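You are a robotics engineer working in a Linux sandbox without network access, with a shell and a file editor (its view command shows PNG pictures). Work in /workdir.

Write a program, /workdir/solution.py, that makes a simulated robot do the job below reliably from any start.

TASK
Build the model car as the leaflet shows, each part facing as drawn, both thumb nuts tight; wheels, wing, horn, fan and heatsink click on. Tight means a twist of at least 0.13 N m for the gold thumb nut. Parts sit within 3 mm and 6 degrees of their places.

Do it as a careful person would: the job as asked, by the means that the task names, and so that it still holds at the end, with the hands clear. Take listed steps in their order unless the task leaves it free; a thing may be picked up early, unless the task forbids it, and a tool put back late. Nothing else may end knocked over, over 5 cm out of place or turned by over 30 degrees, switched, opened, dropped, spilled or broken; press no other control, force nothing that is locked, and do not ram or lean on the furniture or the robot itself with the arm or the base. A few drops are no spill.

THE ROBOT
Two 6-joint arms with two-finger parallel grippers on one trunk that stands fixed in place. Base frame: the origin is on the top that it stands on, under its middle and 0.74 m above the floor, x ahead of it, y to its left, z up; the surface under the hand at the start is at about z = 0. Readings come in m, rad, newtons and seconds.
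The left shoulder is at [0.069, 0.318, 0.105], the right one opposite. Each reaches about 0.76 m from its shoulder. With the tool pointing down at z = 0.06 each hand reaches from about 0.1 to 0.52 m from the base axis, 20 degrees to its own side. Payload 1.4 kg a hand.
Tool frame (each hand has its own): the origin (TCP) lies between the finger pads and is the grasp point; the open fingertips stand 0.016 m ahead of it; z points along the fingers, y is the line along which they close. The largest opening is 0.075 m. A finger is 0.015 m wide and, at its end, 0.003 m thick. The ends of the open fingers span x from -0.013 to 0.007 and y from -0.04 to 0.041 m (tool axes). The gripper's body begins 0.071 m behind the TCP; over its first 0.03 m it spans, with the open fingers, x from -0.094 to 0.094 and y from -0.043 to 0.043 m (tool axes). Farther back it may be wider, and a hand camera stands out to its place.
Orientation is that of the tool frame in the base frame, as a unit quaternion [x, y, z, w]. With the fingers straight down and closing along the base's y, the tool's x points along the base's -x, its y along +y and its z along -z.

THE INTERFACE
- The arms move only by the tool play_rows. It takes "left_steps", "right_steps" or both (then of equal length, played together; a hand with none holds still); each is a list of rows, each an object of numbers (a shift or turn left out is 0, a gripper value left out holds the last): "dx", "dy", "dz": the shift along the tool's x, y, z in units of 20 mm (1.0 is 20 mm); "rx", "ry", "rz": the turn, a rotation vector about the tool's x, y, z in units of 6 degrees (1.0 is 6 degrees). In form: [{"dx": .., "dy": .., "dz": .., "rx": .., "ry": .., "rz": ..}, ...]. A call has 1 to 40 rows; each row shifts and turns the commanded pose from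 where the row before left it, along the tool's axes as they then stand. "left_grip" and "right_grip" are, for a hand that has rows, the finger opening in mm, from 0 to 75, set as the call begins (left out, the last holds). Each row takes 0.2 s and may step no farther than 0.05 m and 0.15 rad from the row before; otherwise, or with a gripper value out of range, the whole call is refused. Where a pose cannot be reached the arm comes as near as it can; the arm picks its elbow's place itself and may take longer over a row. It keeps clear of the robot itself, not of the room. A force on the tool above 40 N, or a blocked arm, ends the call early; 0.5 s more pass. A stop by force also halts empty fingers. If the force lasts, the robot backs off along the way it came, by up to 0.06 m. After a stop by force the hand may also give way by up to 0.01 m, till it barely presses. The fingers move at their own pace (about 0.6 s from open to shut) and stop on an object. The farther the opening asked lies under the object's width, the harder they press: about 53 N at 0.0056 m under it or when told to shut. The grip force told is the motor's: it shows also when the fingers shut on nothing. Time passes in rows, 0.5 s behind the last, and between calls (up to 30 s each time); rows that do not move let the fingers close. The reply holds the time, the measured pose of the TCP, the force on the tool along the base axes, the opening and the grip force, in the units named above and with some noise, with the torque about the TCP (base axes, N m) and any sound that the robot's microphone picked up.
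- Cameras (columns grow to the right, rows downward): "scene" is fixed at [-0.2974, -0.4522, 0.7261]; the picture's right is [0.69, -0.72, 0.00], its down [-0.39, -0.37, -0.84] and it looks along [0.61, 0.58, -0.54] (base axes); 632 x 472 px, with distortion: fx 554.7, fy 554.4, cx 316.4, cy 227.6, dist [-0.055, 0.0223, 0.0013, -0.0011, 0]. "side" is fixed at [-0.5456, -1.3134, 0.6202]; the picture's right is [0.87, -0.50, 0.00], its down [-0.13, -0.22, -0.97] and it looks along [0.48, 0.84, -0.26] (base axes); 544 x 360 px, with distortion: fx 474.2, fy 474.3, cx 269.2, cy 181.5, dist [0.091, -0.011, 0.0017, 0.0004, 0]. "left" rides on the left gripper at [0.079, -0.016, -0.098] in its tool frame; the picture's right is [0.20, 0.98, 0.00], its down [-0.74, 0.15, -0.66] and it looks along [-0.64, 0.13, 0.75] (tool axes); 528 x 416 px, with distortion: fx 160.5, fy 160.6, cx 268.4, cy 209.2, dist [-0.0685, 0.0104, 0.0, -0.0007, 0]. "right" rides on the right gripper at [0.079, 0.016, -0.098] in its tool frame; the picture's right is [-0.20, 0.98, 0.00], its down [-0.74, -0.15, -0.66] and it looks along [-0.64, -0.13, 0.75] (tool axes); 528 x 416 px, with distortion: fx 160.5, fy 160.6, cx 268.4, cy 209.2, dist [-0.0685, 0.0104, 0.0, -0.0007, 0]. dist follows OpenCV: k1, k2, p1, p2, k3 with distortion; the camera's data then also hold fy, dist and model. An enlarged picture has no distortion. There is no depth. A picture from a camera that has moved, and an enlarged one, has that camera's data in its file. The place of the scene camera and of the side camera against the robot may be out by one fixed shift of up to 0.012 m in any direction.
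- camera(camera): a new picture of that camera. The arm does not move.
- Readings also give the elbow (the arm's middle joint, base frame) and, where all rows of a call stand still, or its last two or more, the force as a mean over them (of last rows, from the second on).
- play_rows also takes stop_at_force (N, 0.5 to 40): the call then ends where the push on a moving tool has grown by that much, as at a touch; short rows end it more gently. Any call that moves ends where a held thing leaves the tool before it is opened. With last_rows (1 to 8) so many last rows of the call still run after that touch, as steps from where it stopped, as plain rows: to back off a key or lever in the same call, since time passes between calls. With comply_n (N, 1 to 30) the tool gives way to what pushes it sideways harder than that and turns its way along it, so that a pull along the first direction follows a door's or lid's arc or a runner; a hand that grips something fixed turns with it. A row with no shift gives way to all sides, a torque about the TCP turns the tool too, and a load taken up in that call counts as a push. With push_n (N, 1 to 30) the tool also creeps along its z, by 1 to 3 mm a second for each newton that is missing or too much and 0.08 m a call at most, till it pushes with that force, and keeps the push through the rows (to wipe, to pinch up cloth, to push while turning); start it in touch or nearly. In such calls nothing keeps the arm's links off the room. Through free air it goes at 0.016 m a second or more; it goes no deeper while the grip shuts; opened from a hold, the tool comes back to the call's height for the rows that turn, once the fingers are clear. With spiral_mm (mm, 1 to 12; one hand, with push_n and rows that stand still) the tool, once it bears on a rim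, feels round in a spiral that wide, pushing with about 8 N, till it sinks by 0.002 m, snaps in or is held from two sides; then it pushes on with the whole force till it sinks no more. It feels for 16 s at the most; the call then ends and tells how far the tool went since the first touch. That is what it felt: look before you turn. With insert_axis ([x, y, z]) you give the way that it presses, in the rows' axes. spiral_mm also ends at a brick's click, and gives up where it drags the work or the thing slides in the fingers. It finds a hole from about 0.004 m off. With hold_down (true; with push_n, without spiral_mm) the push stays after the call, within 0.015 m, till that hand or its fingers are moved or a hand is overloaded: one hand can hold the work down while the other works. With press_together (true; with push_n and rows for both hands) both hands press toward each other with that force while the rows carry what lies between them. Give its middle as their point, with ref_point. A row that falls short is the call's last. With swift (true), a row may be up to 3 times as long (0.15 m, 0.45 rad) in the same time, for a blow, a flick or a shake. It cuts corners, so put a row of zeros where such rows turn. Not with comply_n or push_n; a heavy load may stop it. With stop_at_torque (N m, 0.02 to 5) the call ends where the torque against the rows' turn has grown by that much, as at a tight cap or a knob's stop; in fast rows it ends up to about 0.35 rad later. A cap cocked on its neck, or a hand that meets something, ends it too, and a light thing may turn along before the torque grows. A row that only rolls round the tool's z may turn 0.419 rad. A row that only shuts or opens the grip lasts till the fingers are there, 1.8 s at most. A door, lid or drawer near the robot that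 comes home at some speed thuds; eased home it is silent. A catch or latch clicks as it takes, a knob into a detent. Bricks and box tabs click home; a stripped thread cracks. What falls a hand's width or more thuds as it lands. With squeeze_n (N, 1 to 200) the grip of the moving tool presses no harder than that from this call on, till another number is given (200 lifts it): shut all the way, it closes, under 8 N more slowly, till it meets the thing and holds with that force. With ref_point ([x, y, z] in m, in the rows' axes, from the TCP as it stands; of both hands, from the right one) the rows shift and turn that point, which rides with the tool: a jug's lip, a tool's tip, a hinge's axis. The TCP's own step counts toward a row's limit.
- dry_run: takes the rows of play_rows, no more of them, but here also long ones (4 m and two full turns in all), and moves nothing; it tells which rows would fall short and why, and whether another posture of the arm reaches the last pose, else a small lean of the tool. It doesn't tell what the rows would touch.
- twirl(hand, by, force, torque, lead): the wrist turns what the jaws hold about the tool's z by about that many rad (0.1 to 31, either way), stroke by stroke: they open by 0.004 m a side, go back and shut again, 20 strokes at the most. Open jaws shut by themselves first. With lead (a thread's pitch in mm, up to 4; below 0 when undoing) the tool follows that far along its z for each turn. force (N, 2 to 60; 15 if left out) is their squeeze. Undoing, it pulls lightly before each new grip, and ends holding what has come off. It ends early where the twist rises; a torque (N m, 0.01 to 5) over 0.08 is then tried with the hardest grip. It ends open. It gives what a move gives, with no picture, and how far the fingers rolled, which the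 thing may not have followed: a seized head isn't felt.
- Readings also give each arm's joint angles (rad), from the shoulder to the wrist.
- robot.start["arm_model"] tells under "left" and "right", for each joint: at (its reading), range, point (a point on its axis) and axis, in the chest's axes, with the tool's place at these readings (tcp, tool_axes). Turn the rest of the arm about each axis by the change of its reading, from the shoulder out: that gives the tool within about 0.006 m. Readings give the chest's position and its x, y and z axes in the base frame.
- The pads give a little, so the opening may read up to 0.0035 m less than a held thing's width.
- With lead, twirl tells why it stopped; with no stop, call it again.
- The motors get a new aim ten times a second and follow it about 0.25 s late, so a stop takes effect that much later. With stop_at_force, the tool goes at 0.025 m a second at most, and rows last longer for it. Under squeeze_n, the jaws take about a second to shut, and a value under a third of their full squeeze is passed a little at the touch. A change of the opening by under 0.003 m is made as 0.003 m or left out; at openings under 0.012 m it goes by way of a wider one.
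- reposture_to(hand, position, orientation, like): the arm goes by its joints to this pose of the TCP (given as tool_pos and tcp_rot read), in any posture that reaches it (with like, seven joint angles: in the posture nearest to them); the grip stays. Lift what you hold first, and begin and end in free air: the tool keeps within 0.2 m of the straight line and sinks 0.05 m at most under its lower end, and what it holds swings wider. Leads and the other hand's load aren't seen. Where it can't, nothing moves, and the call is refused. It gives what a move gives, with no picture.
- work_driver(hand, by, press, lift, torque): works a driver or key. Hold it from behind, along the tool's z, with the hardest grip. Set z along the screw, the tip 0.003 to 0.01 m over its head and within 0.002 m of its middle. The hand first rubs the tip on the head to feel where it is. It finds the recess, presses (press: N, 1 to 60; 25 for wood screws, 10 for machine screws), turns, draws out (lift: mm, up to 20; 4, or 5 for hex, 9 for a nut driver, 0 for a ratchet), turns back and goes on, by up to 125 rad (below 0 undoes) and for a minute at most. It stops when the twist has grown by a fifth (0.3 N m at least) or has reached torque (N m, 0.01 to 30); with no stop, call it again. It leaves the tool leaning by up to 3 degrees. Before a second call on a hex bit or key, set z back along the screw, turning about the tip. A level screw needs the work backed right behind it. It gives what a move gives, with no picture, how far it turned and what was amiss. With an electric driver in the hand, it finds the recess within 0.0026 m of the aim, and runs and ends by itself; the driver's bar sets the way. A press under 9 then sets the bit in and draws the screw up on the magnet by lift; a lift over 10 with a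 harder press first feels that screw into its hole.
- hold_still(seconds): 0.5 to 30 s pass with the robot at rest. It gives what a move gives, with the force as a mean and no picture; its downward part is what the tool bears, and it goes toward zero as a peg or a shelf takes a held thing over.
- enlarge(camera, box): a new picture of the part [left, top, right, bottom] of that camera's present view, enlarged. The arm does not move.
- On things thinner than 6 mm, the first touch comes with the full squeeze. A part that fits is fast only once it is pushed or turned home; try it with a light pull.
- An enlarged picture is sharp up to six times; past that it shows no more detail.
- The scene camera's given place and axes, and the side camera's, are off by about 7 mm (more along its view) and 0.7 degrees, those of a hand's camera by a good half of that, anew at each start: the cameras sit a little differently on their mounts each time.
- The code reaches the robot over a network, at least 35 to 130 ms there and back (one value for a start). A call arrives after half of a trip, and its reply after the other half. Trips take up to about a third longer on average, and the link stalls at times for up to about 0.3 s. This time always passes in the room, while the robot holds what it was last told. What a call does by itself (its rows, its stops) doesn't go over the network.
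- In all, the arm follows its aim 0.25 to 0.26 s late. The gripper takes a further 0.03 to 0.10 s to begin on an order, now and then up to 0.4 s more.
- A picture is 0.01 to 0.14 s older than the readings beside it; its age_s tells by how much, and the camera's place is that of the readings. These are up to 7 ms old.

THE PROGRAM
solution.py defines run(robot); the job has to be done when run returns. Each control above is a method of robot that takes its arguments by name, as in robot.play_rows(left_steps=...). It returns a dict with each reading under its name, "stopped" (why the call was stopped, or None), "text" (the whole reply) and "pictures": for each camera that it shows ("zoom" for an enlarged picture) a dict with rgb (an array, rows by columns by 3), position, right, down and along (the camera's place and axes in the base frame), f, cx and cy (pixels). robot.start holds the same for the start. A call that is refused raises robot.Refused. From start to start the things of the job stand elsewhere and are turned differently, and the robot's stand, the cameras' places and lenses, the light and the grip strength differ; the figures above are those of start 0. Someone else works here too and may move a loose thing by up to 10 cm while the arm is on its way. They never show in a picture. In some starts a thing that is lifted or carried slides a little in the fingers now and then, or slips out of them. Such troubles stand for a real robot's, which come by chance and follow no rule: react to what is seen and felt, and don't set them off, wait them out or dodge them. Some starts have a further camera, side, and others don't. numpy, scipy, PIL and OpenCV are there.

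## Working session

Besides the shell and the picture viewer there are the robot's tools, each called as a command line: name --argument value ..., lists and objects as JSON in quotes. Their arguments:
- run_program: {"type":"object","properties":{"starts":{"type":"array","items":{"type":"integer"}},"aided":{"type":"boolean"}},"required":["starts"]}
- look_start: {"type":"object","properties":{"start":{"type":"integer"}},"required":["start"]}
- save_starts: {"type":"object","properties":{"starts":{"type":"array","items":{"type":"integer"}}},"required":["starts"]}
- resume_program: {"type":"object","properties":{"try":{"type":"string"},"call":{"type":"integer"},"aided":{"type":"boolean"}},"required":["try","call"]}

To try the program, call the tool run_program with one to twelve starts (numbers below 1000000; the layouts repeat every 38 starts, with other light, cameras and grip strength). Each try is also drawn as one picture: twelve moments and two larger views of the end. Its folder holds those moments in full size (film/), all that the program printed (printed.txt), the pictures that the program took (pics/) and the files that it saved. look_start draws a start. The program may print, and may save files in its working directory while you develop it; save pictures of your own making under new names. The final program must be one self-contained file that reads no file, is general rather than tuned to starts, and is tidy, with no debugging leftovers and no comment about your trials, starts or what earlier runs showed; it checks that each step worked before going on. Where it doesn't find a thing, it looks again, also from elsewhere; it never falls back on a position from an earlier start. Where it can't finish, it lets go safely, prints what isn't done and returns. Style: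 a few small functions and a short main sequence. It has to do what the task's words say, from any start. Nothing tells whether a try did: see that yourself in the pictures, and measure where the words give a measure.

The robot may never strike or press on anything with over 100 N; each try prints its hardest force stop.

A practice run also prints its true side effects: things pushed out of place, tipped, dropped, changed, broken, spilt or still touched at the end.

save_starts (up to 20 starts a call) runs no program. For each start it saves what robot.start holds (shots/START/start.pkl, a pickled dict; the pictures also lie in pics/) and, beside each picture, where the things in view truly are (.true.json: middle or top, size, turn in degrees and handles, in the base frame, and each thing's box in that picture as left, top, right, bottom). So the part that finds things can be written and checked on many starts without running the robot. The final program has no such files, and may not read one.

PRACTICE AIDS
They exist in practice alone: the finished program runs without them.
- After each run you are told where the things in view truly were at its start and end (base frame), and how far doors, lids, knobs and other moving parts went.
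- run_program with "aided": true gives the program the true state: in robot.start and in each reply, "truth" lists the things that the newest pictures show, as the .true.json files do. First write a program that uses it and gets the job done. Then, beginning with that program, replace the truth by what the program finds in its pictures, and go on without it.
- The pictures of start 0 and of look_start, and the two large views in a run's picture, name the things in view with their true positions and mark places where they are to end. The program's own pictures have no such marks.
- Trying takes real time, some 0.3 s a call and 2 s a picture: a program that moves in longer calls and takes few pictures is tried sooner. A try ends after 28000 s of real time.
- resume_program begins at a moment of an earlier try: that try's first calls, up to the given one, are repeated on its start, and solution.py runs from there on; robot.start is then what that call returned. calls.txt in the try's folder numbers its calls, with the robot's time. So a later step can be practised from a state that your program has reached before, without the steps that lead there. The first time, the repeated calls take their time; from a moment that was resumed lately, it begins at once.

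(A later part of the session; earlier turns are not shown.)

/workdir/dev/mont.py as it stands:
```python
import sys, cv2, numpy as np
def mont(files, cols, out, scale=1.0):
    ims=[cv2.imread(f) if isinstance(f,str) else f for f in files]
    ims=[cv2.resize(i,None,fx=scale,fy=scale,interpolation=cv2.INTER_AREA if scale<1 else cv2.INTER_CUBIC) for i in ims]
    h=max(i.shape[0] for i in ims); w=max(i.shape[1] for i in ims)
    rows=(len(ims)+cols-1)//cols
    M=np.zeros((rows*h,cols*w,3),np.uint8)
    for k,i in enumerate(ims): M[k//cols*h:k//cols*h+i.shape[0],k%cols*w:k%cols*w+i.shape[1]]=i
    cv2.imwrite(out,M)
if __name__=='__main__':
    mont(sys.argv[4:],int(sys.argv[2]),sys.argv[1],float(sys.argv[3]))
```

```bash
cd /workdir; N=75 W=190 X="travel|path|shot\|suspect\|\] view \|direct " dev/at 055_start281 0 280
```

```text
[4] chassis 0.34 [389. 47.23 2.63 0.5 -0.04 0.32]
[5] leaflet [-24 32 0] 334.01 49.28
[8] fingers left 0.44 [2.65 1.72 1.18 0.81 0.24 0.58]
[9] sight left 0.66 tcp off [-4.59 17.34 1.87 -0.15 -0.82 1.28]
[12] sight left 0.54 tcp off [-3.04 6.16 10.15 0.28 0.26 1.62]
[15] sight left 0.53 tcp off [0.37 0.23 -3.43 -0.1 0.05 0.35]
[18] sight left 0.6 tcp off [0.49 -0.07 -0.08 -0.06 0.09 0.15]
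[21] sight left 0.62 tcp off [0.65 0.54 0.12 -0.16 0.26 0.16]
[24] sight left 0.66 tcp off [2. 0.02 0.48 0.1 0.27 -0.11]
[27] sight left 0.59 tcp off [-0.21 0.48 0.09 -0.01 -0.14 -0.03]
[27] mounts [397.37 30.57 0. 0. 0. 0.32]
[27] flaws left [2.79 11.73 -5.98 0.26 -0.87 0.53 3.72 -0.05 4.55 1.25 -0. 0.08 -0.11 0.06 1.54 -0.09 1.67 0.17 0.01 0.03 0.12]
[32] fingers right 0.46 [3.64 -2.11 -5.57 -0.18 -0.03 0.1 ]
[33] sight right 0.55 tcp off [-5.65 4.44 0.14 0.16 -2.1 1.39]
[36] sight right 0.51 tcp off [-1.56 -2.9 1.02 -0.7 0.48 0.79]
[39] sight right 0.49 tcp off [-0.22 -1.83 -0.31 -0.25 -0.54 -0.25]
[42] sight right 0.61 tcp off [0.24 -0.16 0.31 0.4 0.17 0.03]
[45] sight right 0.64 tcp off [-1.28 -0.81 0.18 0.1 -0.02 -0.06]
[48] sight right 0.51 tcp off [-0.66 0.8 -0.49 -0.16 -0.15 -0.1 ]
[51] sight right 0.49 tcp off [-0.21 -0.08 -0.12 0.07 -0.03 -0. ]
[51] mounts [388.51 30.03 0. 0. 0. 0.32]
[51] flaws right [6.22 -1.25 -0.25 0.35 -1.3 0.63 -0.19 0.34 -0.44 -0.07 -0.22 0.02 0.44 0.32 -0.97 1.31 2.26 0.26 0.02 0.18 -0.01]
[128] CMP servo [1.09 0.78 -1.27] 0.18
[128] CMP receiver [-2.35 -1.09 -0.74] 0.2
[128] CMP speed controller [-2.66 -1.93 1.29] 0.35
[128] CMP motor [-0.08 1.59 -1.3 ] 1.54
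[128] CMP battery [-0.08 -0.73 1.3 ] 0.07
[128] CMP fan [-1.83 -0.74 0.3 ] 0.58
[128] CMP horn [-2.3 -1.26 -1.06] 0.81
[128] CMP heatsink [-0.25 0.59 -0.16] 0.42
[128] CMP bumper [-403.32 -621.11 -0.76] 110.97
[128] CMP thumb nut [-2.65 -0.69 0.22] 0.13
[128] CMP thumb nut [-2.9 -0.66 -0.55] 0.48
[128] CMP wing [1.35 0.54 -0.64] 0.41
[128] dislodge motor 7.49 inf None
[128] plan motor right total 12.02 [-213.67 110.81] way [0. 0. 38.] width 61.5 tilt 30.0 skew 30.0 cost 10.21
[136] look motor [0.45 0.43 0.42] [-0.19 2.12 -0.9 0.07 -0.02 1.72] at [219.75 -254.46 -0.9 0.07 0.02 75.19]
[140] look motor [0.44 0.44 0.39] [0.02 -0.53 -0.25 0.01 -0.19 0.61] at [220.26 -254.58 -1.15 0.2 -0.13 75.8 ]
[151] gripped 60.5 of 61.5 opening 75.0 [-0.81 -0.24 -1.65]
[152] askew 0.35 [0.13 -1.08 1.27 -0.19 0.31 -1.12] 30.0
[153] slid? 0.42 0.46 [-0.03 -0.05 0.68 0.01 -2.9 0.09]
[153] in hand 0.42 [0.01 -0.03 0.48 0.03 -2.38 0.14]
[155] slid? 0.48 0.5 [0.56 -0.04 1.13 0.06 0.44 -0.07]
[155] in hand 0.48 [0.5 -0.08 1.19 0.03 0.6 0.02]
[159] crept 3 {} moved [0.49 1.87 -0.31] F [0.4, 1.5, 2.0]
[163] plan servo left total 3.36 seat way [0. 0. 38.] width 20.0 tilt 36.0 skew 0.0 cost 3.36
[170] sight left 0.53 tcp off [2.41 -2.18 -0.46 0.02 -0.06 0.12]
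[171] look servo [0.01 0.02 -0.03] [0.47 -29.39 0.21 0.02 -0.14 3.81] at [-93.7 -263.06 0.21 0.06 -0.13 38.66]
[171] TROUBLE the servo is not where it was 
[175] plan servo right total 4.29 seat way [0. 0. 38.] width 40.0 tilt 36.0 skew 0.0 cost 4.29
[182] look servo [0.55 0.56 0.51] [1.76 3.88 -1.09 -0.08 0.32 -0.47] at [-21.42 -258.16 -1.09 -0.16 0.29 27.72]
[189] look servo [0.59 0.59 0.49] [0.12 -0.51 0.37 -0.2 0.12 -0.24] at [-21.07 -258.55 -0.72 -0.39 0.36 27.48]
[197] gripped 39.2 of 40.0 opening 64.0 [-0.35 -0.44 -1.03]
[199] in hand 0.63 [0.81 0.05 -0.65 -0.04 0.12 -0.27]
[202] sight right 0.45 tcp off [0.89 1.24 -1.74 -0.1 -0.19 -0.28]
[202] in hand 0.73 [-0.3 -0.08 0.12 0.11 0.24 0.09]
[204] sight right 0.45 tcp off [-0.51 0.21 -0.54 -0.05 -0.04 0.05]
[204] in hand 0.69 [0.03 -0.07 -0.1 0.11 0.32 0.07]
[213] aligned [-0.36 0.22 8.18 -0.13 0.21 -0. ]
[217] entering [-0.1 0.47 5.11 0.1 0.04 -0.02]
[219] bore 5 moved [-1.02 0.15 -0.93] 0.32 F [0.8, -1.1, 4.0]
[221] sight right 0.48 tcp off [-0.52 -0.81 0.83 0.14 -0.1 0.05]
[221] in hand 0.67 [-0.11 0.02 0.07 0.17 -0.02 -0.05]
[221] pushed [0.94 -0.55 0.4 -0.15 -0.27 -0.19]
[225] sight right 0.44 tcp off [0.16 0.16 0.36 0.01 0.05 0. ]
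[225] INSPECT servo [0.43 0.44 0.44 0.43] 0.73 [0.62 -0.51 0.13 -0.49 0.82 0.35]
[225] FITTED servo
[225] plan receiver left total 4.57 seat way [0. 0. 38.] width 26.0 tilt 12.0 skew 0.0 cost 4.57
[232] look receiver [0.5 0.5 0.48] [-0.7 1.02 1.27 0.2 0.5 0.4 ] at [-11.11 252.74 1.27 0.68 0.02 -132.54]
[236] look receiver [0.5 0.5 0.47] [-0.03 -0.19 -0.31 -0.01 0.35 0.05] at [-11.23 252.9 0.96 1.08 0.21 -132.48]
[243] gripped 0.0 of 26.0 opening 50.0 [0.52 0.96 -0.26]
[244] TROUBLE the fingers missed the receiver 
[248] sight left 0.51 tcp off [-0.88 1.05 0.95 0.19 -0.17 -0.69]
[248] peek 1.0 left [-230.12 368.5 71.61] receiver 0.04 [-17.22 191.3 -0.13 -0. -0.02 48.48]
[251] sight left 0.53 tcp off [-0.4 1.65 0.16 -0.26 -0.13 0.08]
```

```bash
cd /workdir; cat dev/src/60_cell.py | sed -n '60,233p'; cat dev/src/20_kinematics.py
```

```text
            raise Trouble(f"no free way for the {arm.name} arm")
        return self.route(arm, goal, opening, extra, margin - 5.5)

    def make_way(self, arm):
        """Sends the other arm home, unless it holds the car down."""
        other = self.arms[arm is self.arms[0]]
        if np.abs(other.q - HOME).max() > 0.1 and other.holding is None:
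            other.swing(self.route(other, HOME, other.opening))

    def travel(self, arm, goal, opening=None, extra=()):
        self.make_way(arm)
        self.busy, width = arm, arm.width if opening is None else max(arm.width, opening)
        arm.swing(self.route(arm, goal, width, extra), opening)

    def roomy(self, arm, tool, way, opening):
        """The first pose along a way at which the hand and its load are well clear of everything, or else the best."""
        tools = shift(*np.outer(way, range(0, 60, 6))) @ tool
        postures = arm.joints(tools, -0.02)
        count = np.argmax(np.r_[np.isnan(postures[:, 0]), True])
        if not count:
            return tool
        rooms = arm.room(postures[:count], self.scene(arm), opening, arm.cargo()).min(1)
        rooms[np.minimum.accumulate(rooms) < min(1, rooms[0] - 2)] = -np.inf
        return tools[np.argmax(np.minimum(rooms, 13) - np.arange(count) / 9)]

    def approach(self, arm, tool, way, opening=None):
        """Takes the hand to a pose, at last straight against a way."""
        start = self.roomy(arm, tool, way, arm.width if opening is None else opening)
        self.travel(arm, arm.nearest(start), opening)
        if gap(start, tool)[0] > 1 and not arm.slide(tool) and gap(arm.tool, tool)[0] > 12:
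            raise Trouble(f"the {arm.name} arm was stopped on its way")

    def withdraw(self, arm, way):
        goal = self.roomy(arm, arm.tool, way, arm.width)
        if gap(arm.tool, goal)[0] > 1:
            arm.slide(goal)

    def back_off(self, arm):
        """Takes the empty hand away from what it was at: back along its fingers, then up."""
        self.withdraw(arm, -arm.tool[:3, 2])
        self.withdraw(arm, UP)

    def sight(self, arm, picture, roughly=False):
        """Sets a picture's pose right by the chassis in it, and lets the arm learn from that."""
        others, guesses = [entry for entry in self.view(arm) if entry[0] is not CHASSIS], [HERE]
        if roughly:
            eye = picture.pose
            tipped = [eye @ turn("x", angle) @ inv(eye) for angle in rad([0, 3.5, -3.5])[:1 if arm.sightings else 3]]
            guesses += [pose for _, pose in search(picture, CHASSIS, tipped, 20 if arm.sightings else 45, others[:1])]
        doubt = arm.camera_doubt() * 2
        pose, told, share = max((fit(picture, CHASSIS, guess, doubt, others, (3, 2, 1) if roughly else (2, 1)) for guess in guesses),
                                key=lambda result: result[2])
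        log("  sight", arm.name, share, "tcp off", step_of(inv(arm.tool) @ inv(pose) @ arm.tool) * DEG)  #DEV
        if roughly or share < 0.38: show("sight", picture, CHASSIS, pose, others)  #DEV
        if share < 0.38 and not roughly:
            guesses = [HERE] + [pose for _, pose in search(picture, CHASSIS, turn("z", rad([0, -2, 2, -4, 4, -6, 6])), 22, others)[:3]]
            needed, wider = max(0.48, share + 0.18), doubt + spread(3, 4, 0, 0, 0, 1)
            pose, told, share = max((fit(picture, CHASSIS, guess, wider, others, (4, 2, 1)) for guess in guesses), key=lambda result: result[2])
            log("  PUSHED?", share, step_of(pose) * DEG)  #DEV
            if share < needed:
                return
            self.follow(shift(*pose[:2, 3]) @ turn("z", step_of(pose)[5]))
        if share > (0.45 if roughly else 0.38):
            picture.pose = inv(pose) @ picture.pose
            arm.learn(picture.pose, told)

    def follow(self, pose):
        """Takes the world frame along with the chassis, which has been pushed to a pose."""
        self.mounts, self.bench, self.rod_rack, self.leaflet = inv(pose) @ np.array([self.mounts, self.bench, self.rod_rack, self.leaflet])
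        for arm in self.arms:
            arm.base = inv(pose) @ arm.base
            arm.allow_for_play(2)
        for part in self.parts:
            if part.pose is not None and not part.placed:
                part.pose = inv(pose) @ part.pose

    def viewpoints(self, arm, targets, reach, floor, count=25, ceiling=np.inf):
        """Free postures, with all of the arm above some floor and its camera under some ceiling, from which the camera is
        aimed at one of these points; and which of the points it then sees."""
        draw, n = self.random.uniform, 1500 if np.isinf(ceiling) else 15000
        aims = targets[self.random.integers(len(targets), size=n)]
        heading = np.arctan2(*(aims - arm.base[:3, 3]).T[1::-1])
        tools = turn("z", heading) @ turn("y", rad(draw(115, 195, n))) @ turn("x", rad(draw(-40, 40, n))) @ turn("z", rad(draw(-100, 100, n)))
        cameras = tools @ arm.mount
        rays = unit(np.c_[draw(-0.3, 0.3, n), draw(-0.8, -0.4, n), np.ones(n)]) * draw(*reach, (n, 1))
        tools[:, :3, 3] = aims - cameras[:, :3, 3] - np.einsum("nij,nj->ni", cameras[:, :3, :3], rays)
        postures = arm.joints(tools[(tools @ arm.mount)[:, 2, 3] < ceiling])
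        postures = postures[outreach(postures) > 45][:10 * count]
        scene = self.scene(arm)
        postures = postures[arm.room(postures, scene + [layer(floor)], 75).min(1, initial=20) >= 19][:count]
        hand, found = Body(fingers(75) + PALM), []
        for q in postures:
            tool = arm.frames(q)[3]
            found.append((q, visible(Picture(arm.lens, tool @ arm.mount), targets, scene + [(hand, tool)], 1.3 * reach[1])))
        return found


def layer(height):
    """The space up to some height, to keep out of while it is not known what lies on the bench."""
    return Body(box(0, 0, 2000, 3000, 0, height, "skip")), HERE


def visible(picture, points, scene, reach):
    rays = points - picture.pose[:3, 3]
    seen = picture.inside(picture.pixels(points), 18) & (norm(rays, axis=1) < reach) & (unit(rays) @ picture.pose[:3, 2] > 0.45)
    seen[seen] = cast(scene, picture.pose[:3, 3], rays[seen])[0] > 0.99
    return seen


def chassis_in(data):
    """Where a picture shows the chassis in the base frame, and how clearly."""
    picture, table = Picture(data, camera_pose(data)), [(TABLE, shift(400))]
    guesses = [shift(x, y) for x in (280, 400) for y in range(-240, 601, 120)]
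    found = [entry for guess in guesses for entry in search(picture, CHASSIS, [guess], 70, table)]
    fits = [fit(picture, CHASSIS, pose, spread(12, 12, 6, 0.6, 0.6, 2), table, (3, 2, 1)) for _, pose in sorted(found, key=lambda entry: -entry[0])[:3]]
    return max(((share, pose) for pose, _, share in fits), key=lambda entry: entry[0], default=(0, HERE))


def find_leaflet(views):
    """The leaflet may stand anywhere near the wall; its drawings (strokes, from its top left corner) tell where.
    Each view is a picture and the limbs that may hide it."""
    ink = np.zeros((300, 420), np.float32)
    for *ends, width in DRAWINGS:
        cv2.line(ink, ends[:2], ends[2:], 1, width)
    ink, (down, right) = cv2.resize(ink, (28, 20), interpolation=cv2.INTER_AREA).ravel(), np.mgrid[7.5:300:15, 7.5:420:15].reshape(2, -1)
    places, scores = np.mgrid[-90:41:3, -80:161:4, :1].reshape(3, -1).T, 0
    points = carry(shift(150) @ turn("y", rad(30)), np.c_[0 * down, 210 - right, 297 - down]) + places[:, None]
    for picture, limbs in views:
        grid, pixels = np.mgrid[1:picture.size[1]:4, 1:picture.size[0]:4][::-1].transpose(1, 2, 0), picture.pixels(points)
        free = np.isinf(cast(limbs, picture.pose[:3, 3], picture.rays(grid))[0]).reshape(grid.shape[:2])
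        weights = sample(free.astype(np.float32), pixels / 4) * picture.inside(pixels) + 1e-6
        shades = sample(logarithm(picture.tones(1.5)).mean(2), pixels)
        seen, drawn = (values - (weights * values).sum(1, keepdims=True) / weights.sum(1, keepdims=True) for values in (shades, ink))
        matches = -(weights * seen * drawn).sum(1) / np.sqrt((weights * seen ** 2).sum(1) * (weights * drawn ** 2).sum(1) + 1)
        scores = scores + weights.sum(1) * matches.clip(0) ** 3
    log("leaflet", places[scores.argmax()], scores.max(), scores[norm(places - places[scores.argmax()], axis=1) > 30].max()); show("leaflet", picture, LEAFLET, shift(*places[scores.argmax()]), [])  #DEV
    return shift(*places[scores.argmax()])


def get_bearings(cell):
    """Folds the arms, finds the chassis, and lets each arm learn its flaws by looking at it from many postures."""
    views = [(cell.robot.start["pictures"]["scene"], [arm.q for arm in cell.arms])]
    share, pose = chassis_in(views[0][0])
    for arm in cell.arms:
        arm.swing([arm.q + rad([0, -12, -2, 0, 0, 0]), np.r_[arm.q[0], HOME[1:]], HOME], 75)
    for camera in cell.robot.start["pictures"]:
        if share < 0.33:
            share, pose = chassis_in(cell.robot.camera(camera=camera)["pictures"][camera])
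    log("chassis", share, step_of(pose) * DEG)  #DEV
    if share < 0.33:
        raise Trouble("the chassis is nowhere to be seen")
    cell.mounts = inv(shift(*pose[:2, 3]) @ turn("z", step_of(pose)[5]))
    for arm in cell.arms:
        arm.base = cell.mounts @ arm.foot
    views.append((cell.robot.camera(camera="scene")["pictures"]["scene"], [HOME, HOME]))
    cell.leaflet = find_leaflet([(Picture(data, inv(pose) @ camera_pose(data)),
                                  [limb for arm, q in zip(cell.arms, postures) for limb in zip(LIMBS, arm.frames(q))]) for data, postures in views])
    marks = np.array([(x, y, DECK + 9.0) for x in (-45, 0, 45) for y in range(-180, 181, 45)])
    for arm in cell.arms:
        arm.base, steady = cell.mounts @ arm.foot, False
        for _ in range(12):
            floor = 85 if arm.sightings else 125
            views = cell.viewpoints(arm, marks, (190 if arm.sightings else 260, max(330, norm(arm.base[:2, 3]) - 300)), floor)
            if not views or len(arm.sightings) >= 7:
                break
            q = max(views, key=lambda view: view[1].sum() * min([2.5] + [norm((view[0] - old[0]) * (2, 1, 1, 1, 2, 1)) for old in arm.sightings]))[0]
            cell.travel(arm, q, extra=[layer(floor - 20)])
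            steady = steady or arm.find_fingers()
            cell.sight(arm, arm.picture(np.array([0, 0, DECK]), 140), roughly=len(arm.sightings) < 4)
        cell.mounts = shift(*(arm.frames(WORKING)[3] - arm.base @ links(WORKING)[3])[:2, 3]) @ cell.mounts
        log("mounts", step_of(inv(cell.mounts)) * DEG)  #DEV
        log("flaws", arm.name, arm.flaws * np.r_[DEG, DEG, [57.3] * 9])  #DEV


# ---------------------------------------------------------------- the arm's links

SHOULDER, UPPER, FORE, CRANK, WRIST = 20.0, 264.0, 252.24, 0.2402, 74.0
TOOL = shift(44.0, 0, 166.3)
LOWEST = np.array([-2.0, -1.536, 0.4, -1.536, -1.536, -2.059])
HIGHEST = np.array([2.0, 2.059, 3.054, 1.536, 1.536, 2.059])


def links(q):
    """Frames of the upper arm, the forearm, the wrist and the tool, from the arm's foot."""
    q = np.moveaxis(np.asarray(q), -1, 0)
    upper = turn("z", q[0]) @ shift(SHOULDER) @ turn("y", q[1])
    fore = upper @ shift(z=UPPER) @ turn("y", q[2] - CRANK)
    wrist = fore @ shift(z=FORE) @ turn("y", q[3] + CRANK) @ shift(z=WRIST)
    return upper, fore, wrist, wrist @ turn("x", q[4]) @ turn("z", q[5]) @ TOOL


def outreach(q):
    """How far the wrist lies ahead of the arm's upright axis; close to that axis the swing isn't determined."""
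    return SHOULDER + np.sin(np.cumsum(q[..., 1:4], -1) - (0, CRANK, 0)) @ (UPPER, FORE, WRIST)


def solve(tool):
    """Joint angles for tool poses given from the arm's foot; NaN where they are too far away."""
    centre = (tool @ inv(TOOL))[..., :3, 3]
    swing = np.arctan2(centre[..., 1], centre[..., 0])
    rot = turn("z", -swing) @ tool
    pitch = np.arctan2(rot[..., 0, 2], rot[..., 2, 2]) % (2 * np.pi)
    out = norm(centre[..., :2], axis=-1) - SHOULDER - WRIST * np.sin(pitch)
    up = centre[..., 2] - WRIST * np.cos(pitch)
    cosine = (out ** 2 + up ** 2 - UPPER ** 2 - FORE ** 2) / (2 * UPPER * FORE)
    bend = np.arccos(np.where(np.abs(cosine) < 1, cosine, np.nan))
    lean = np.arctan2(out, up) - np.arctan2(FORE * np.sin(bend), UPPER + FORE * np.cos(bend))
    return np.stack([swing, lean, bend + CRANK, pitch - lean - bend - CRANK, -np.arcsin(np.clip(rot[..., 1, 2], -1, 1)),
                     np.arctan2(rot[..., 1, 0], rot[..., 1, 1])], -1)
```

```bash
cd /workdir; sed -n 1,135p dev/src/50_arm.py; for d in runs/055_* runs/054_*; do echo "$d $(grep -h '\] chassis\|\] fingers\|\] mounts' $d/log.txt | sed 's/  */ /g; s/\[[0-9]* t[0-9]* c[0-9]*\]//; s/\[ /[/g' | tr '\n' ' ' | sed 's/ 0\. 0\. 0\. [-0-9. ]*\]/]/g' | cut -c1-260)"; done | cut -c6-
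```

```text
# ---------------------------------------------------------------- the arms

FINGER = [(16, -1, 7, -0.2, 2.9), (-7.2, -24.5, 6, 0.3, 7.1), (-55.6, -69, 7.8, 3.9, 25.3)]  # z, x from, x to, y from, y to
PALM = box(-44, 0, 104, 118, -86, -56, "skip") + rod(-44, 0, 32, -185, -86, "skip")
WRIST_BALLS = np.array([(-65, 0, 0, 46), (0, 0, -20, 42), (-40, 0, -60, 46), (0, 0, -74, 48)])
FORE_BALLS = np.array([(0, 0, 0, 55), (-35, 0, 45, 55), (-25, 0, 100, 48), (-15, 0, 150, 45), (-8, 0, 200, 45)])
UPPER_BALLS = np.array([(0, 0, 150, 45), (0, 0, 210, 48)])
HOME = np.array([0, -0.6, 1.3, 1.15, 0, 0])
FLAWS = np.r_[25, 20, 10, rad([0.6, 1, 1.5]), 1.5, 1, 2.5, rad([0.5] * 3), rad([0.7, 0.7, 4, 0.8, 2.5]), rad([0.3, 0.2, 0.3, 0.3])]
BASE, HAND, OFFSETS, SAGGING = slice(0, 6), slice(6, 12), slice(12, 17), slice(17, 21)
STIFFNESS = np.array([80, 80, 80, 10, 10, 10])  # N m/rad
DRAG = np.array([2, 6, 4.5, 5, 3.5, 3]) / 1000  # how far friction keeps each joint behind its command
SAG, PLAY, JITTER = rad([0.45, 0.05, 0.3, -0.4]), rad(0.12), spread(0.3, 0.3, 0.3, 0.08, 0.08, 0.08)


def fingers(opening, paint="skip"):
    rings = [np.array([(x0, y0, z), (x1, y0, z), (x1, y1, z), (x0, y1, z)]) + (0, opening / 2, 0) for z, x0, x1, y0, y1 in FINGER]
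    return [Solid(a * (1, side, 1), b * (1, side, 1), paint) for a, b in zip(rings, rings[1:]) for side in (1, -1)]


def hand_balls():
    """Balls that fill the hand: x, y, z, radius, and how each follows the opening."""
    balls = []
    for z in 14.4, 10, 4, -3, -12, -23, -36, -50:
        x0, x1, y0, y1 = (np.interp(-z, -np.array(FINGER)[:, 0], np.array(FINGER)[:, k]) for k in range(1, 5))
        radius = (y1 - y0) / 2
        for x in np.linspace(x0 + radius, x1 - radius, 2 + int((x1 - x0) / (3 * radius + 3))):
            balls += [(x, side * (y0 + radius), z, radius + 0.03 * (14 - z), side / 2) for side in (1, -1)]
    balls += [(x, y, -74, 18, 0) for x in (-83, -57, -32, -7) for y in (-32, 0, 32)]
    balls += [(-44, 0, z, 35, 0) for z in (-105, -140)] + [(83, 0, -103, 22, 0), (50, 0, -118, 19, 0), (15, 0, -118, 19, 0)]
    return np.array(balls)


HAND_BALLS = hand_balls()


def hand_at(opening, balls=HAND_BALLS):
    return balls[:, :3] + np.multiply.outer(opening, np.outer(balls[:, 4], (0, 1, 0)))


def camera_pose(data):
    pose = shift(*1000 * np.asarray(data["position"]))
    pose[:3, :3] = Rotation.from_matrix(np.c_[data["right"], data["down"], data["along"]]).as_matrix()
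    return pose


LIMBS = [Body(solids) for solids in (box(0, 0, 100, 100, -40, UPPER + 50, "skip"), box(-20, 0, 130, 100, -50, FORE + 45, "skip"),
                                     box(-30, 0, 160, 90, -120, 45, "skip"), PALM + fingers(20) + box(50, 0, 110, 70, -135, -80, "skip"))]


class Arm:
    """One arm. Its readings are off, so it keeps a model of its flaws that it learns from pictures of the chassis."""

    def __init__(self, robot, name):
        self.robot, self.name, self.sign = robot, name, np.array([-1, 1, 1, 1, -1, -1] if name == "left" else [1] * 6)
        axes = 1000 * (np.array(robot.start["arm_model"][name]["point"]) + robot.start["chest position"])
        self.foot = self.base = shift(*axes[0, :2], axes[1, 2])
        self.trim, self.holding, self.snapped, self.held, self.felt = HERE, None, False, 0.0, None
        self.q, self.slack, self.load, self.grasp, self.shunned = np.zeros(6), 0.0, None, None, []
        self.take(robot.start)
        self.command, self.opening = self.reading, self.width
        self.mount = inv(self.foot @ self.reading) @ camera_pose(robot.start["pictures"][name])
        self.lens = {key: value for key, value in robot.start["pictures"][name].items()}
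        self.flaws, self.doubt, self.sightings = np.zeros(len(FLAWS)), np.diag(FLAWS ** 2), []
        self.belief = self.flaws, inv(self.doubt)
        self.balls = HAND_BALLS.copy()
        self.balls[-3:, 1] = self.mount[1, 3] * np.array([1, 0.6, 0.3])

    def take(self, reply):
        """Takes over the readings of a reply."""
        angles = (np.array(reply[self.name + "_joint angles"])[[0, 1, 3, 4, 5, 6]] - [0, 0, 0, 0, np.pi / 2, 0]) * self.sign
        self.reading = links(angles)[3]
        self.reading[:3, 3] = 1000 * np.array(reply[self.name + "_tool_pos"]) - self.foot[:3, 3]
        q = solve(self.reading)
        q = q if np.abs(q - angles).max() < 0.004 else angles
        self.slack, self.q = np.clip(self.slack - (q[0] - self.q[0]), -PLAY, PLAY), q
        self.reply, self.width = reply, 1000 * reply[self.name + "_width"]
        for sound in re.findall(r"\b(snap|pop)\b", reply.get("text", "")):
            self.snapped = sound == "snap"

    # ---- where things truly are

    @staticmethod
    def errors(q, flaws):
        """True joint angles less their readings: fixed offsets, and the sag under the arm's weight."""
        upper, fore, wrist, tool = links(q)
        elbow, heel, hand = (norm(frame[..., :2, 3], axis=-1) for frame in (fore, wrist @ shift(z=-WRIST), tool @ shift(-44, 0, -90)))
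        loads = np.stack([(hand + 0.8 * heel + 0.8 * elbow) / 1000, (hand + 0.8 * heel - 1.8 * elbow) / 500, (hand - heel) / 150,
                          np.sin(q[..., 4])], -1)
        return np.r_[0, flaws[OFFSETS]] + loads * (SAG + flaws[SAGGING]) @ np.eye(4, 6, 1)

    def frames(self, q, flaws=None):
        """The links and the tool in the world, at these readings."""
        flaws = self.flaws if flaws is None else flaws
        *frames, tool = (self.trim @ self.base @ motion(flaws[BASE]) @ frame for frame in links(q + self.errors(q, flaws)))
        return *frames, tool @ motion(flaws[HAND])

    def joints(self, tool, margin=0.01):
        """The readings at which the tool is truly at these poses; NaN where it can't get."""
        true = solve(inv(self.trim @ self.base @ motion(self.flaws[BASE])) @ tool @ inv(motion(self.flaws[HAND])))
        q = true - self.errors(true - np.r_[0, self.flaws[OFFSETS]], self.flaws)
        return np.where(((q > LOWEST + margin) & (q < HIGHEST - margin)).all(-1, keepdims=True), q, np.nan)

    def nearest(self, tool):
        """The readings that bring the tool to a pose or, if that is just out of reach, close to it."""
        q = self.joints(tool, -0.25)
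        if not np.isnan(q[0]):
            found = least_squares(lambda q: step_of(inv(tool) @ self.frames(q)[3]) * (1, 1, 1, 50, 50, 50),
                                  np.clip(q, LOWEST + 0.011, HIGHEST - 0.011), bounds=(LOWEST + 0.01, HIGHEST - 0.01), max_nfev=8)
            if norm(found.fun) < 6:
                return found.x
        raise Trouble(f"the {self.name} arm can't reach that far")

    @property
    def posture(self):
        return self.q + [self.slack, 0, 0, 0, 0, 0]

    @property
    def tool(self):
        return self.frames(self.posture)[3]

    def sensitivity(self, q):
        """How each flaw moves the camera, in the world's axes."""
        back = inv(self.frames(q)[3])
        return np.stack([step_of(self.frames(q, self.flaws + 1e-4 * probe)[3] @ back) / 1e-4 for probe in np.eye(len(FLAWS))], -1)

    def camera_doubt(self):
        slopes, to_world = self.sensitivity(self.posture), adjoint(self.tool @ self.mount)
        return slopes @ self.doubt @ slopes.T + to_world @ JITTER @ to_world.T

    def learn(self, camera, told):
        """Adds where a picture shows the camera to be, and fits the flaws to all such pictures."""
        self.trim, to_world = HERE, adjoint(camera)
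        self.sightings.append((self.posture, camera, inv(inv(told + 1e-9 * np.eye(6)) + to_world @ JITTER @ to_world.T)))
        postures, cameras, trusts = (np.array(column) for column in zip(*self.sightings))
055_start266  chassis 0.67 [396.53 233.96 7.77 0.7 -0.08 -0.24]  fingers left 0.42 [5.27 4.42 -0.84 -0.13 -0.18 -0.11]  mounts [388.52 230.32]  fingers right 0.5 [-0.17 0.23 3.31 0.07 0.08 -0.09]  mounts [391.12 230.2] 
055_start276  chassis 0.41 [378.42 416.34 -6.4 -0.21 -0.04 -0.37]  fingers left 0.53 [-3.72 2.08 2.82 -0.06 0.02 0.08]  mounts [391.03 430.4]  fingers right 0.54 [-2.34 -2.68 0.56 -0.17 0.08 -0.01]  mounts [394.48 431.45] 
055_start281  chassis 0.34 [389. 47.23 2.63 0.5 -0.04 0.32]  fingers left 0.44 [2.65 1.72 1.18 0.81 0.24 0.58]  mounts [397.37 30.57]  fingers right 0.46 [3.64 -2.11 -5.57 -0.18 -0.03 0.1 ]  mounts [388.51 30.03] 
055_start282  chassis 0.64 [384.12 137.26 -7.32 -0.08 0.09 -0.16]  fingers left 0.43 [-4.76 -1.7 -1.96 -0.11 0.02 -0.04]  mounts [389.21 131.2]  fingers right 0.51 [-1.4 0.44 2.15 -0.2 0.04 0.02]  mounts [390.44 129.3] 
055_start283  chassis 0.61 [375.42 274.75 -6.37 -0.33 0.19 0.52]  fingers left 0.48 [-1.82 1.79 1.22 -0.42 -0.12 -0.15]  mounts [389.42 280.79]  fingers right 0.51 [-1.27 3.49 0.23 -0.13 0.06 0.26]  mounts [385.83 280.87] 
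055_start289  chassis 0.52 [355.6 35.92 -2.3 -0.26 0.17 0.47]  fingers left 0.48 [4.83 -2.56 -2.03 -0.12 -0.27 0.05]  mounts [392.32 29.09]  fingers right 0.49 [0.24 5.93 -5.42 0.08 -0. 0.16]  mounts [386.65 29.88] 
055_start295  chassis 0.64 [402.94 237.09 -0.79 -0.26 -0.47 0.85]  fingers left 0.53 [-5.12 -1.61 0.08 0.04 0.05 -0.09]  mounts [389.68 230.13]  fingers right 0.5 [-3.36 -2.1 2.82 0.16 -0.02 0.09]  mounts [382.35 229.54] 
055_start297  chassis 0.45 [385.42 -87.79 -4.75 -0.53 -0.05 -0.93]  fingers left 0.48 [-2.99 -1.05 -2.72 0.02 0.02 -0.04]  mounts [383.77 -70.]  fingers right 0.54 [-5.61 -1.21 -5.76 0.07 0.09 -0. ]  mounts [392.16 -71.12] 
055_start299  chassis 0.52 [325.32 -40.25 -5. -0.66 0.02 0.06]  fingers left 0.5 [-5.52 -1.73 10.31 -0.12 0.08 0.08]  mounts [339.44 -20.67]  fingers right 0.58 [6.52 -1.73 -3.17 -0.33 -0.07 0.01]  mounts [339.99 -18.74] 
055_start301  chassis 0.7 [381.12 129.54 -4.12 -0.32 -0.06 0.21]  fingers left 0.5 [3.56 -0.66 -6.86 -0.15 -0.02 -0.25]  mounts [390.41 130.07]  fingers right 0.52 [-6.3 -3.93 1.34 -0.31 0.22 0.15]  mounts [386.52 130.98] 
055_start302  chassis 0.56 [391.42 30.76 -0.73 0.02 0.21 -0.4 ]  fingers left 0.52 [7.51 -1.26 -3.94 0.05 -0.07 0.04]  mounts [387.84 29.96]  fingers right 0.56 [-2.99 -4.17 -0.35 -0.29 0.22 0.07]  mounts [392.58 30.19] 
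055_start303  chassis 0.5 [404.85 10.8 -0.46 -0.91 -0.12 -0.19]  fingers left 0.51 [-4.36 3.73 -1.06 -0.13 0.13 -0.11]  mounts [388.28 30.26]  fingers right 0.5 [-2.07 -4.31 3.29 -0.23 0.13 -0.09]  mounts [391.48 29.73] 
054_start252  chassis 0.53 [380.91 18.35 -4.18 -0.65 0.05 -0.55]  fingers left 0.43 [2.05 -2.68 -1.24 0.32 -0.23 -0.3 ]  mounts [387.44 30.27]  fingers right 0.55 [-3.79 -0.51 0.52 0.01 0.11 -0.1 ]  mounts [392.77 29.77] 
054_start253  chassis 0.64 [387.65 212.24 1.13 -0.27 -0.2 -0.09]  fingers left 0.51 [-2.16 -3.33 -1.44 0.14 0.06 -0.16]  mounts [389.42 229.89]  fingers right 0.49 [-0.11 0.46 -2.51 -0.16 -0.01 0.16]  mounts [390.08 228.96] 
054_start254  chassis 0.67 [273.59 328.54 -4.4 -0.27 0.31 0.08]  fingers left 0.52 [-7.36 2.65 7.21 0.46 0.05 0.01]  mounts [289.38 329.43]  fingers right 0.46 [-4.71 -0.96 6.86 0.06 -0.02 -0.05]  mounts [290.31 330.92] 
054_start255  chassis 0.59 [335.53 313.32 -7.78 -0.97 -0.09 -0.24]  fingers left 0.45 [-0.11 2.59 -1.36 -0.33 -0.07 -0.24]  mounts [341.35 335.17]  fingers right 0.5 [-4.9 2.07 -1.5 0.09 0.07 0.09]  mounts [342.01 331.29] 
054_start256  chassis 0.46 [399.4 249.63 1.42 0.04 -0.05 0.53]  fingers left 0.54 [-4.36 0.12 4.06 -0.03 0.06 -0.11]  mounts [390.19 229.43]  fingers right 0.49 [-5.75 -1.79 -2.02 -0.06 0.21 0.1 ]  mounts [385.7 230.03] 
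054_start257  chassis 0.67 [397.12 237.15 1.59 0.2 -0.17 0.3 ]  fingers left 0.47 [-3.01 2.16 1.18 -0.39 -0.22 -0.39]  mounts [389.67 230.17]  fingers right 0.48 [-5.82 0.85 -0.87 -0.14 0.03 0.13]  mounts [387.42 230.78] 
054_start258  chassis 0.47 [381.75 -82.69 -7.63 -0.44 0.15 -0.07]  fingers left 0.47 [-0.86 2.9 1.12 -0.25 0.05 0.09]  mounts [389.06 -70.12]  fingers right 0.53 [8.41 -0.18 -5.22 -0.23 -0.02 0.23]  mounts [390.42 -70.54] 
054_start259  chassis 0.37 [396.57 -73.66 -6.93 -0.27 0.03 -0.56]  fingers left 0.48 [-2.91 -2.68 -2.58 0.02 0.18 -0.36]  mounts [388.2 -71.17]  fingers right 0.5 [-0.92 -1.27 -3.07 0.01 0.01 0.28]  mounts [391.18 -71.38] 
054_start260  chassis 0.6 [349.06 376.42 -0.76 -0.13 -0.2 -0.35]  fingers left 0.5 [-5.54 -1.69 -2.11 -0.03 0.05 -0.02]  mounts [338.93 379.98]  fingers right 0.43 [3.18 -0.73 -5.38 0.42 -0.25 -0.14]  mounts [345.1 380.46] 
054_start261  chassis 0.44 [351.82 -15.42 1.31 0.08 -0.14 0.06]  fingers left 0.46 [-1.33 0.46 0.93 -0.26 -0.07 0.26]  mounts [339.54 -22.07]  fingers right 0.52 [1.99 4.33 -4.89 0.11 -0.1 -0. ]  mounts [340.16 -19.8] 
054_start262  chassis 0.58 [392.97 243.49 9.24 0.74 -0.26 1.4 ]  fingers left 0.51 [5.47 0.84 -2.09 -0.27 -0.17 -0.11]  mounts [390.44 229.63]  fingers right 0.51 [-2.45 -0.12 -2.8 0. 0.01 0.05]  mounts [376.8 230.78] 
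054_start263  chassis 0.6 [376.42 114.5 -14.44 -1.32 -0.05 -0.58]  fingers left 0.43 [3.29 0.41 -7.28 -0.15 -0.03 -0.01]  mounts [388.81 129.87]  fingers right 0.52 [-5.58 1.1 1.12 0.07 0.03 0.04]  mounts [393.56 130.72] 
```

```bash
cd /workdir; grep -n -A32 "def find_fingers" dev/src/50_arm.py; sed -n 135,150p dev/src/50_arm.py; ls runs/055_start281 | grep -i "fingers" ; ls runs/055_start282 | grep -i heatsink | head -20; grep -n "remedies" dev/src/30_models.py; grep -n -A12 "^def heatsink" dev/src/30_models.py
```

```text
297:    def find_fingers(self):
298-        """Corrects the camera's place on the hand by where it sees the open fingers."""
299-        picture, body = self.picture(carry(self.tool, [(0, 0, -4)])[0], 42), Body(fingers(self.width, "black"))
300-        backdrop = (Body(box(0, 0, 2000, 2000, 200, 210, "table")), self.tool)
301-        guesses = [fit(picture, body, self.tool @ shift(*offset), spread(5, 5, 5, 0.03, 0.03, 0.03), [backdrop], (4, 2))[0]
302-                   for offset in np.r_[5 * np.eye(3), -5 * np.eye(3)]]
303-        pose, _, share = max((fit(picture, body, guess, spread(2, 2, 2, 0.2, 0.2, 0.2), [backdrop], (1, 1)) for guess in guesses),
304-                             key=lambda result: result[2])
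305-        log("fingers", self.name, share, step_of(inv(self.tool) @ pose) * DEG); show("fingers", picture, body, pose, [backdrop])  #DEV
306-        if share > 0.4:
307-            self.mount = inv(pose) @ picture.pose
308-        return share > 0.4
309-
310-
        postures, cameras, trusts = (np.array(column) for column in zip(*self.sightings))
        slopes, (believed, trust) = self.sensitivity(postures), self.belief
        for round_ in range(4):
            misses = step_of(cameras @ inv(self.frames(postures)[3] @ self.mount))
            weights = trusts / (1 + np.einsum("ni,nij,nj->n", misses, trusts, misses) / 12 * (round_ > 0))[:, None, None]
            weighted = slopes.swapaxes(1, 2) @ weights
            self.doubt = inv((weighted @ slopes).sum(0) + trust)
            self.flaws = self.flaws + self.doubt @ (np.einsum("nij,nj->i", weighted, misses) - trust @ (self.flaws - believed))
        self.trim = camera @ inv(self.tool @ self.mount)

    def allow_for_play(self, times=1):
        """Sums up the pictures so far, and allows that the chassis has since shifted on its stand."""
        into_base = adjoint(inv(self.base))
        self.doubt[BASE, BASE] += times ** 2 * into_base @ spread(0.7, 1.2, 0, 0, 0, 0.25) @ into_base.T
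        self.belief, self.sightings = (self.flaws, inv(self.doubt)), []

v002_fingers.jpg
v002_fingers.pkl
v007_fingers.jpg
v007_fingers.pkl
ck0472_over_heatsink.pkl
ck0496_placed_heatsink.pkl
ck0521_over_heatsink.pkl
ck0560_placed_heatsink.pkl
ck0587_over_heatsink.pkl
ck0614_placed_heatsink.pkl
ck0642_over_heatsink.pkl
ck0676_placed_heatsink.pkl
ck0704_over_heatsink.pkl
ck0733_placed_heatsink.pkl
ck0759_over_heatsink.pkl
ck0792_placed_heatsink.pkl
ck0818_over_heatsink.pkl
ck0839_placed_heatsink.pkl
ck0866_over_heatsink.pkl
ck0895_placed_heatsink.pkl
ck0923_over_heatsink.pkl
ck0949_placed_heatsink.pkl
ck1010_over_heatsink.pkl
ck1036_done_heatsink.pkl
74:        self.remedies = itertools.cycle(REMEDIES[fastening].split())
113:def heatsink():
114-    def arch(y):
115-        return np.sqrt(19.6 ** 2 - y ** 2) - 11.4
116-
117-    fins = [solid for y in np.arange(-3.5, 4) * 3.98 for solid in box(0, y, 30, 1.4, arch(y) - 1, 17, "blue")]
118-    ys = np.linspace(-14.6, 14.6, 5)
119-    return fins + [solid for a, b in zip(ys, ys[1:]) for solid in along_x(
120-        [(a, arch(a) - 1.5), (b, arch(b) - 1.5), (b, arch(b)), (a, arch(a))], -15, 15, "blue")]
121-
122-
123-def kit():
124-    """The parts in the leaflet's order."""
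125-    servo = filleted(1, box(0, 0, 20, 40, 0, 28, "black")) + box(0, 0, 20.3, 40.3, 8.5, 20, "red") + rod(0, 10, 3, 28, 34, "gold")
```

```bash
cd /workdir; grep -n "^REMEDIES" -A2 dev/src/30_models.py; ls runs/055_start282/v*.jpg | xargs -n1 basename | grep -i "heat" | head -14 | tr '\n' ' '; python3 dev/mont.py /tmp/a.png 3 1.0 runs/055_start281/v002_fingers.jpg runs/055_start281/v007_fingers.jpg $(ls runs/055_start282/v*seated*heat*.jpg | head -4)
```

```text
56:REMEDIES = {"": "poke poke redo", "click": "redo redo poke", "poke": "poke poke redo", "pinch": "pinch pinch pinch redo", "thread": "screw"}
57-
58-
v039_blue_heatsink_0.59.jpg v117_look_heatsink.jpg v118_look_heatsink.jpg v119_hand_heatsink.jpg v120_hand_heatsink.jpg v121_hand_heatsink.jpg v122_hand_heatsink.jpg v123_seated_heatsink.jpg v124_look_heatsink.jpg v125_look_heatsink.jpg v126_hand_heatsink.jpg v127_hand_heatsink.jpg v128_hand_heatsink.jpg v129_hand_heatsink.jpg 
```

View /tmp/a.png

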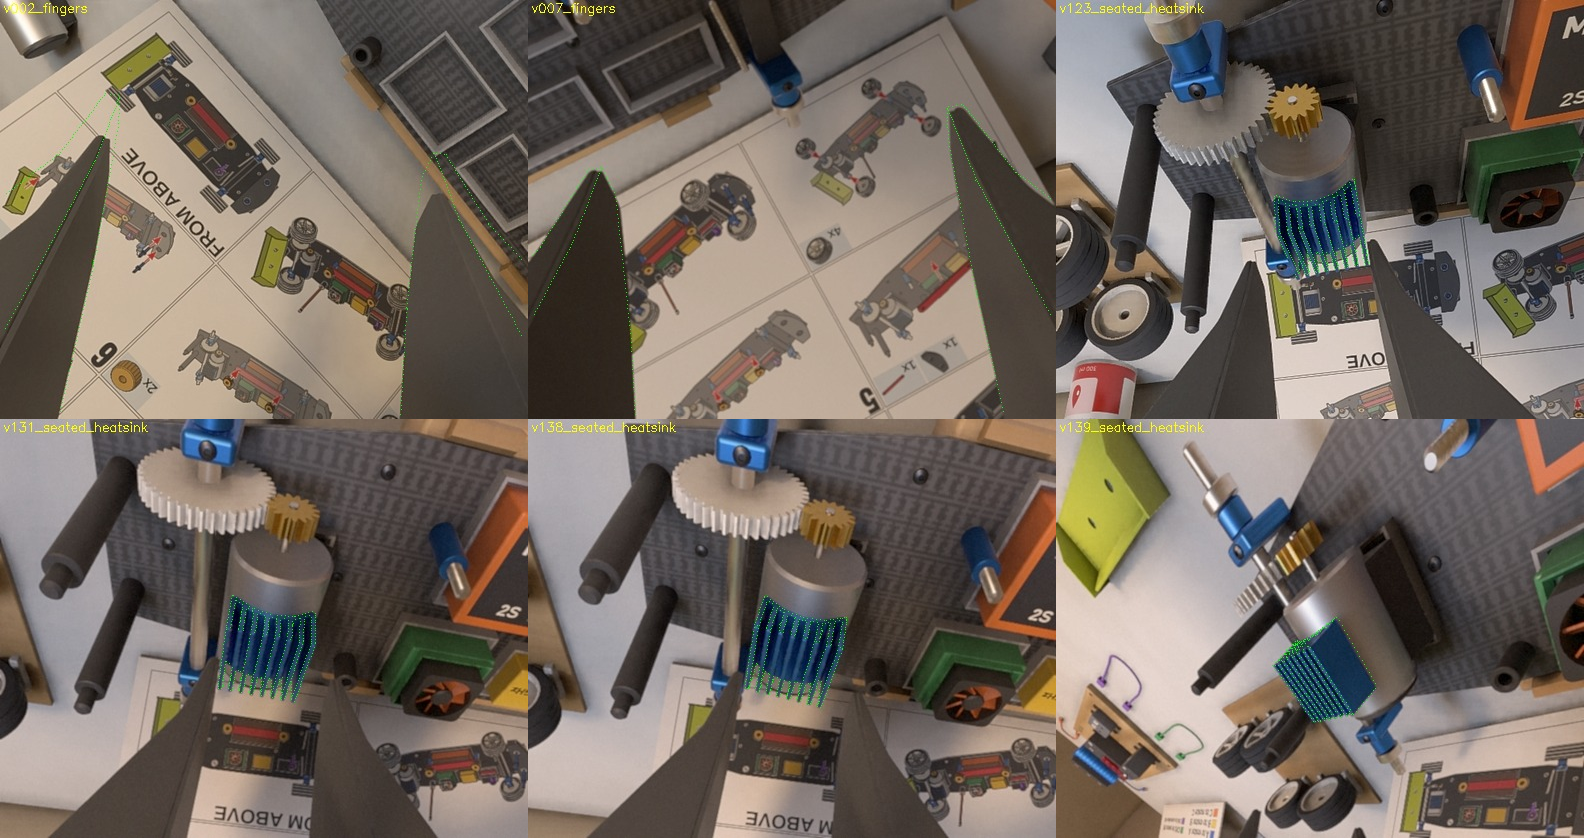

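```bash
cd /workdir; for d in runs/055_* runs/054_start263; do echo "$(basename $d | cut -c10-) $(grep -h 'INSPECT motor' $d/log.txt | tail -1 | sed 's/  */ /g; s/.*\] 0/0/' | cut -c1-90) | $(awk '/plan heatsink.*seat/{print $6,$(NF-8),$(NF-7),$(NF-6),$(NF-5),$(NF-4)}' $d/log.txt | head -1)"; done; sed -n '/^def kit/,$p' dev/src/30_models.py | grep -n -i  "motor" | cut -c1-260; N=40 W=150 X="travel|path|sight \|in hand" dev/at 055_start282 980 1040;  N=12 W=150 X="travel|path|sight \|in hand" dev/at 055_start301 600 625
```

```text
266 0.49 [ 0.05 0.78 1.1 -0.77 -0.25 -1.39] | right 38.] width 30.0 tilt 36.0
276 0.44 [ 0.27 -0.16 0.1 0.27 0.35 -0.61] | left 38.] width 29.2 tilt 0.0
281 0.43 [-1.36 -0.16 0.14 0.83 0.36 -0.28] | right 38.] width 29.2 tilt 12.0
282 0.47 [ 0.13 -1.67 2.22 1.82 -0.33 -0.13] | right 38.] width 29.2 tilt 24.0
283 0.62 [-0.05 -0.11 -0.21 0.52 0.59 1.09] | left 38.] width 29.2 tilt 12.0
289 0.58 [-0.08 -0.29 0.87 0.06 0.15 -0.1 ] | right 38.] width 29.2 tilt 24.0
295 0.55 [-0.93 0.23 0.3 0.2 -0. 0.1 ] | left 38.] width 30.0 tilt 12.0
297 0.59 [ 0.19 -0.18 1.08 -0.03 -0.29 -0.26] | right 38.] width 30.0 tilt 12.0
299 0.65 [ 0.02 -0.14 0.41 -0.58 0.77 -0.63] | right 38.] width 29.2 tilt 0.0
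301 0.49 [ 0.12 -0.91 -0.01 0.22 0.42 0.99] | left 38.] width 29.2 tilt 24.0
302 0.53 [-0.96 -0.23 -0.24 0.66 1.83 2.08] | right 38.] width 29.2 tilt 12.0
303 0.5 [ 0.1 -0.3 -0.08 0.73 0.25 0.37] | right 38.] width 29.2 tilt 12.0
263 0.53 [-0.39 -0.94 1.83 0.88 0.65 -0.7 ] | left 38.] width 29.2 tilt 24.0
5:    motor = box(0, 0, 40, 30, 0, 14, "black") + across(0, 26, rod(0, 0, 18, -25, 25, "steel") + rod(0, 0, 16, 25, 27.5, "black")
28:        Part("motor", motor, shift(2, -126, DECK), 1, [((0, 0, 26), "y", 36), ((0, 0, 32), "x", 52.5)], 8, "", "grey yellow dark"),
[984] sight left 0.59 tcp off [0.07 0.04 0.65 -0.05 0.03 0.01]
[984] INSPECT heatsink [0. 0. 0. 0.] 0.0 [1.37 -1.19 3.3 0.13 0.66 0.11]
[987] sight left 0.64 tcp off [-0.52 -0.3 0.11 0.06 -0.1 0.01]
[987] INSPECT heatsink [0.69 0.6 0.62 0.62] 0.67 [2.07 -2.26 2.08 -2.65 0.43 0.23]
[987] TROUBLE the heatsink hasn't gone home 
[987] direct heatsink 3.92 ideal 2.04 [2.53 3.07]
[987] plan heatsink left total 3.92 seat way [0. 0. 38.] width 29.2 tilt 24.0 skew 0.0 cost 3.92
[992] sight left 0.56 tcp off [0.29 -0.71 0.1 0.11 0.05 -0.04]
[993] look heatsink [0.61 0.61 -0.03] [-0.68 0.33 1.95 0.57 -0.02 -0.38] at [3.4 -127.84 74.33 -2.08 0.4 -0.16]
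[997] sight left 0.56 tcp off [-0.38 -0.22 -0.26 -0.02 -0.05 0.07]
[998] look heatsink [0.64 0.64 -0.03] [0.34 0.1 -0.22 0.59 -0.09 0.14] at [3.74 -127.75 74.1 -1.49 0.31 -0.02]
[1006] gripped 28.3 of 29.2 opening 53.2 [0.36 -0.5 -0.28]
[1012] sight left 0.64 tcp off [0.3 -0.84 -0.03 0.07 0.02 0.14]
[1015] sight left 0.65 tcp off [-0. 0.14 0.11 -0.02 0. -0.04]
[1018] aligned [0.21 0.02 8.1 -0.1 0.14 0.03]
[1019] entering [0.51 -0.41 5.28 0.05 -0.25 -0.02]
[1021] bore 5 moved [-0.24 0.35 -1.48] 0.19 F [-1.2, 1.8, 3.5]
[1023] sight left 0.63 tcp off [0.54 -0.47 -0.17 0.07 0.08 0.02]
[1023] pushed [1.77 -2.16 3.9 -0.32 -0.55 0.14]
[1027] centred [-0.01 -0.89 4.29 -0.24 -0.04 0.09]
[1028] bore 7 moved [-0.52 0.5 -1.52] 0.29 F [0.8, -2.1, 5.9]
[1029] bore 13 moved [-1.96 1.87 -3.45] 0.84 F [-0.2, -3.3, 10.6]
[1030] bore 17 moved [-1.84 0.43 -8.11] 0.89 F [-4.4, 0.3, 12.2]
[1031] bore 21 moved [-2.08 0.4 -10.79] 0.96 F [-1.6, -2.9, 17.1]
[1034] NOTE left None ["left hand out of reach, approached as far as the arm can: row 1 (row 1: the arm can't take that pose from this posture; short 
[1036] GIVEUP heatsink
[1036] direct bumper inf ideal 3.02 [3.58 inf]
[1036] plan bumper left total 9.72 [-271.03 -236.72] way [0. 0. 38.] width 43.7 tilt 24.0 skew 0.0 cost 5.04
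[603] sight left 0.69 tcp off [0.4 0.08 0.17 -0.06 -0. 0.1 ]
[605] sight left 0.69 tcp off [0.13 -0.14 -0.03 0.03 -0.02 0.04]
[606] aligned [0.13 0.43 9.36 0.12 0.22 0.22]
[607] entering [0.19 0.02 4.73 0.01 0.22 0.08]
[609] bore 5 moved [-0.61 -0.42 -1.18] 0.29 F [0.8, -1.5, 5.6]
[611] sight left 0.68 tcp off [-0.23 0.08 0.17 -0.05 0. 0.03]
[611] pushed [-0.2 0.3 2.62 0.03 0.67 0.1 ]
[612] bore 7 moved [-0.77 0.92 -1.73] 0.33 F [1.6, -2.6, 7.7]
[613] bore 13 moved [-2.34 2.25 -3.67] 1.11 F [-0.8, -1.7, 11.5]
[614] NOTE left None ['heard: snap'] F [-0.5, -4.9, 14.6]
[614] bore 17 moved [-2.5 2.21 -5.32] 1.39 F [-0.5, -4.9, 14.6]
[618] FITTED heatsink
```

```bash
cd /workdir; python3 dev/mont.py /tmp/a.png 3 1.0 $(ls runs/055_start282/v*seated*motor*.jpg | head -1) runs/055_start282/v121_hand_heatsink.jpg runs/055_start282/v122_hand_heatsink.jpg  $(ls runs/055_start301/v*seated*motor*.jpg | head -1) $(ls runs/055_start301/v*hand*heat*.jpg | tail -2)
```

```text
(no output)
```

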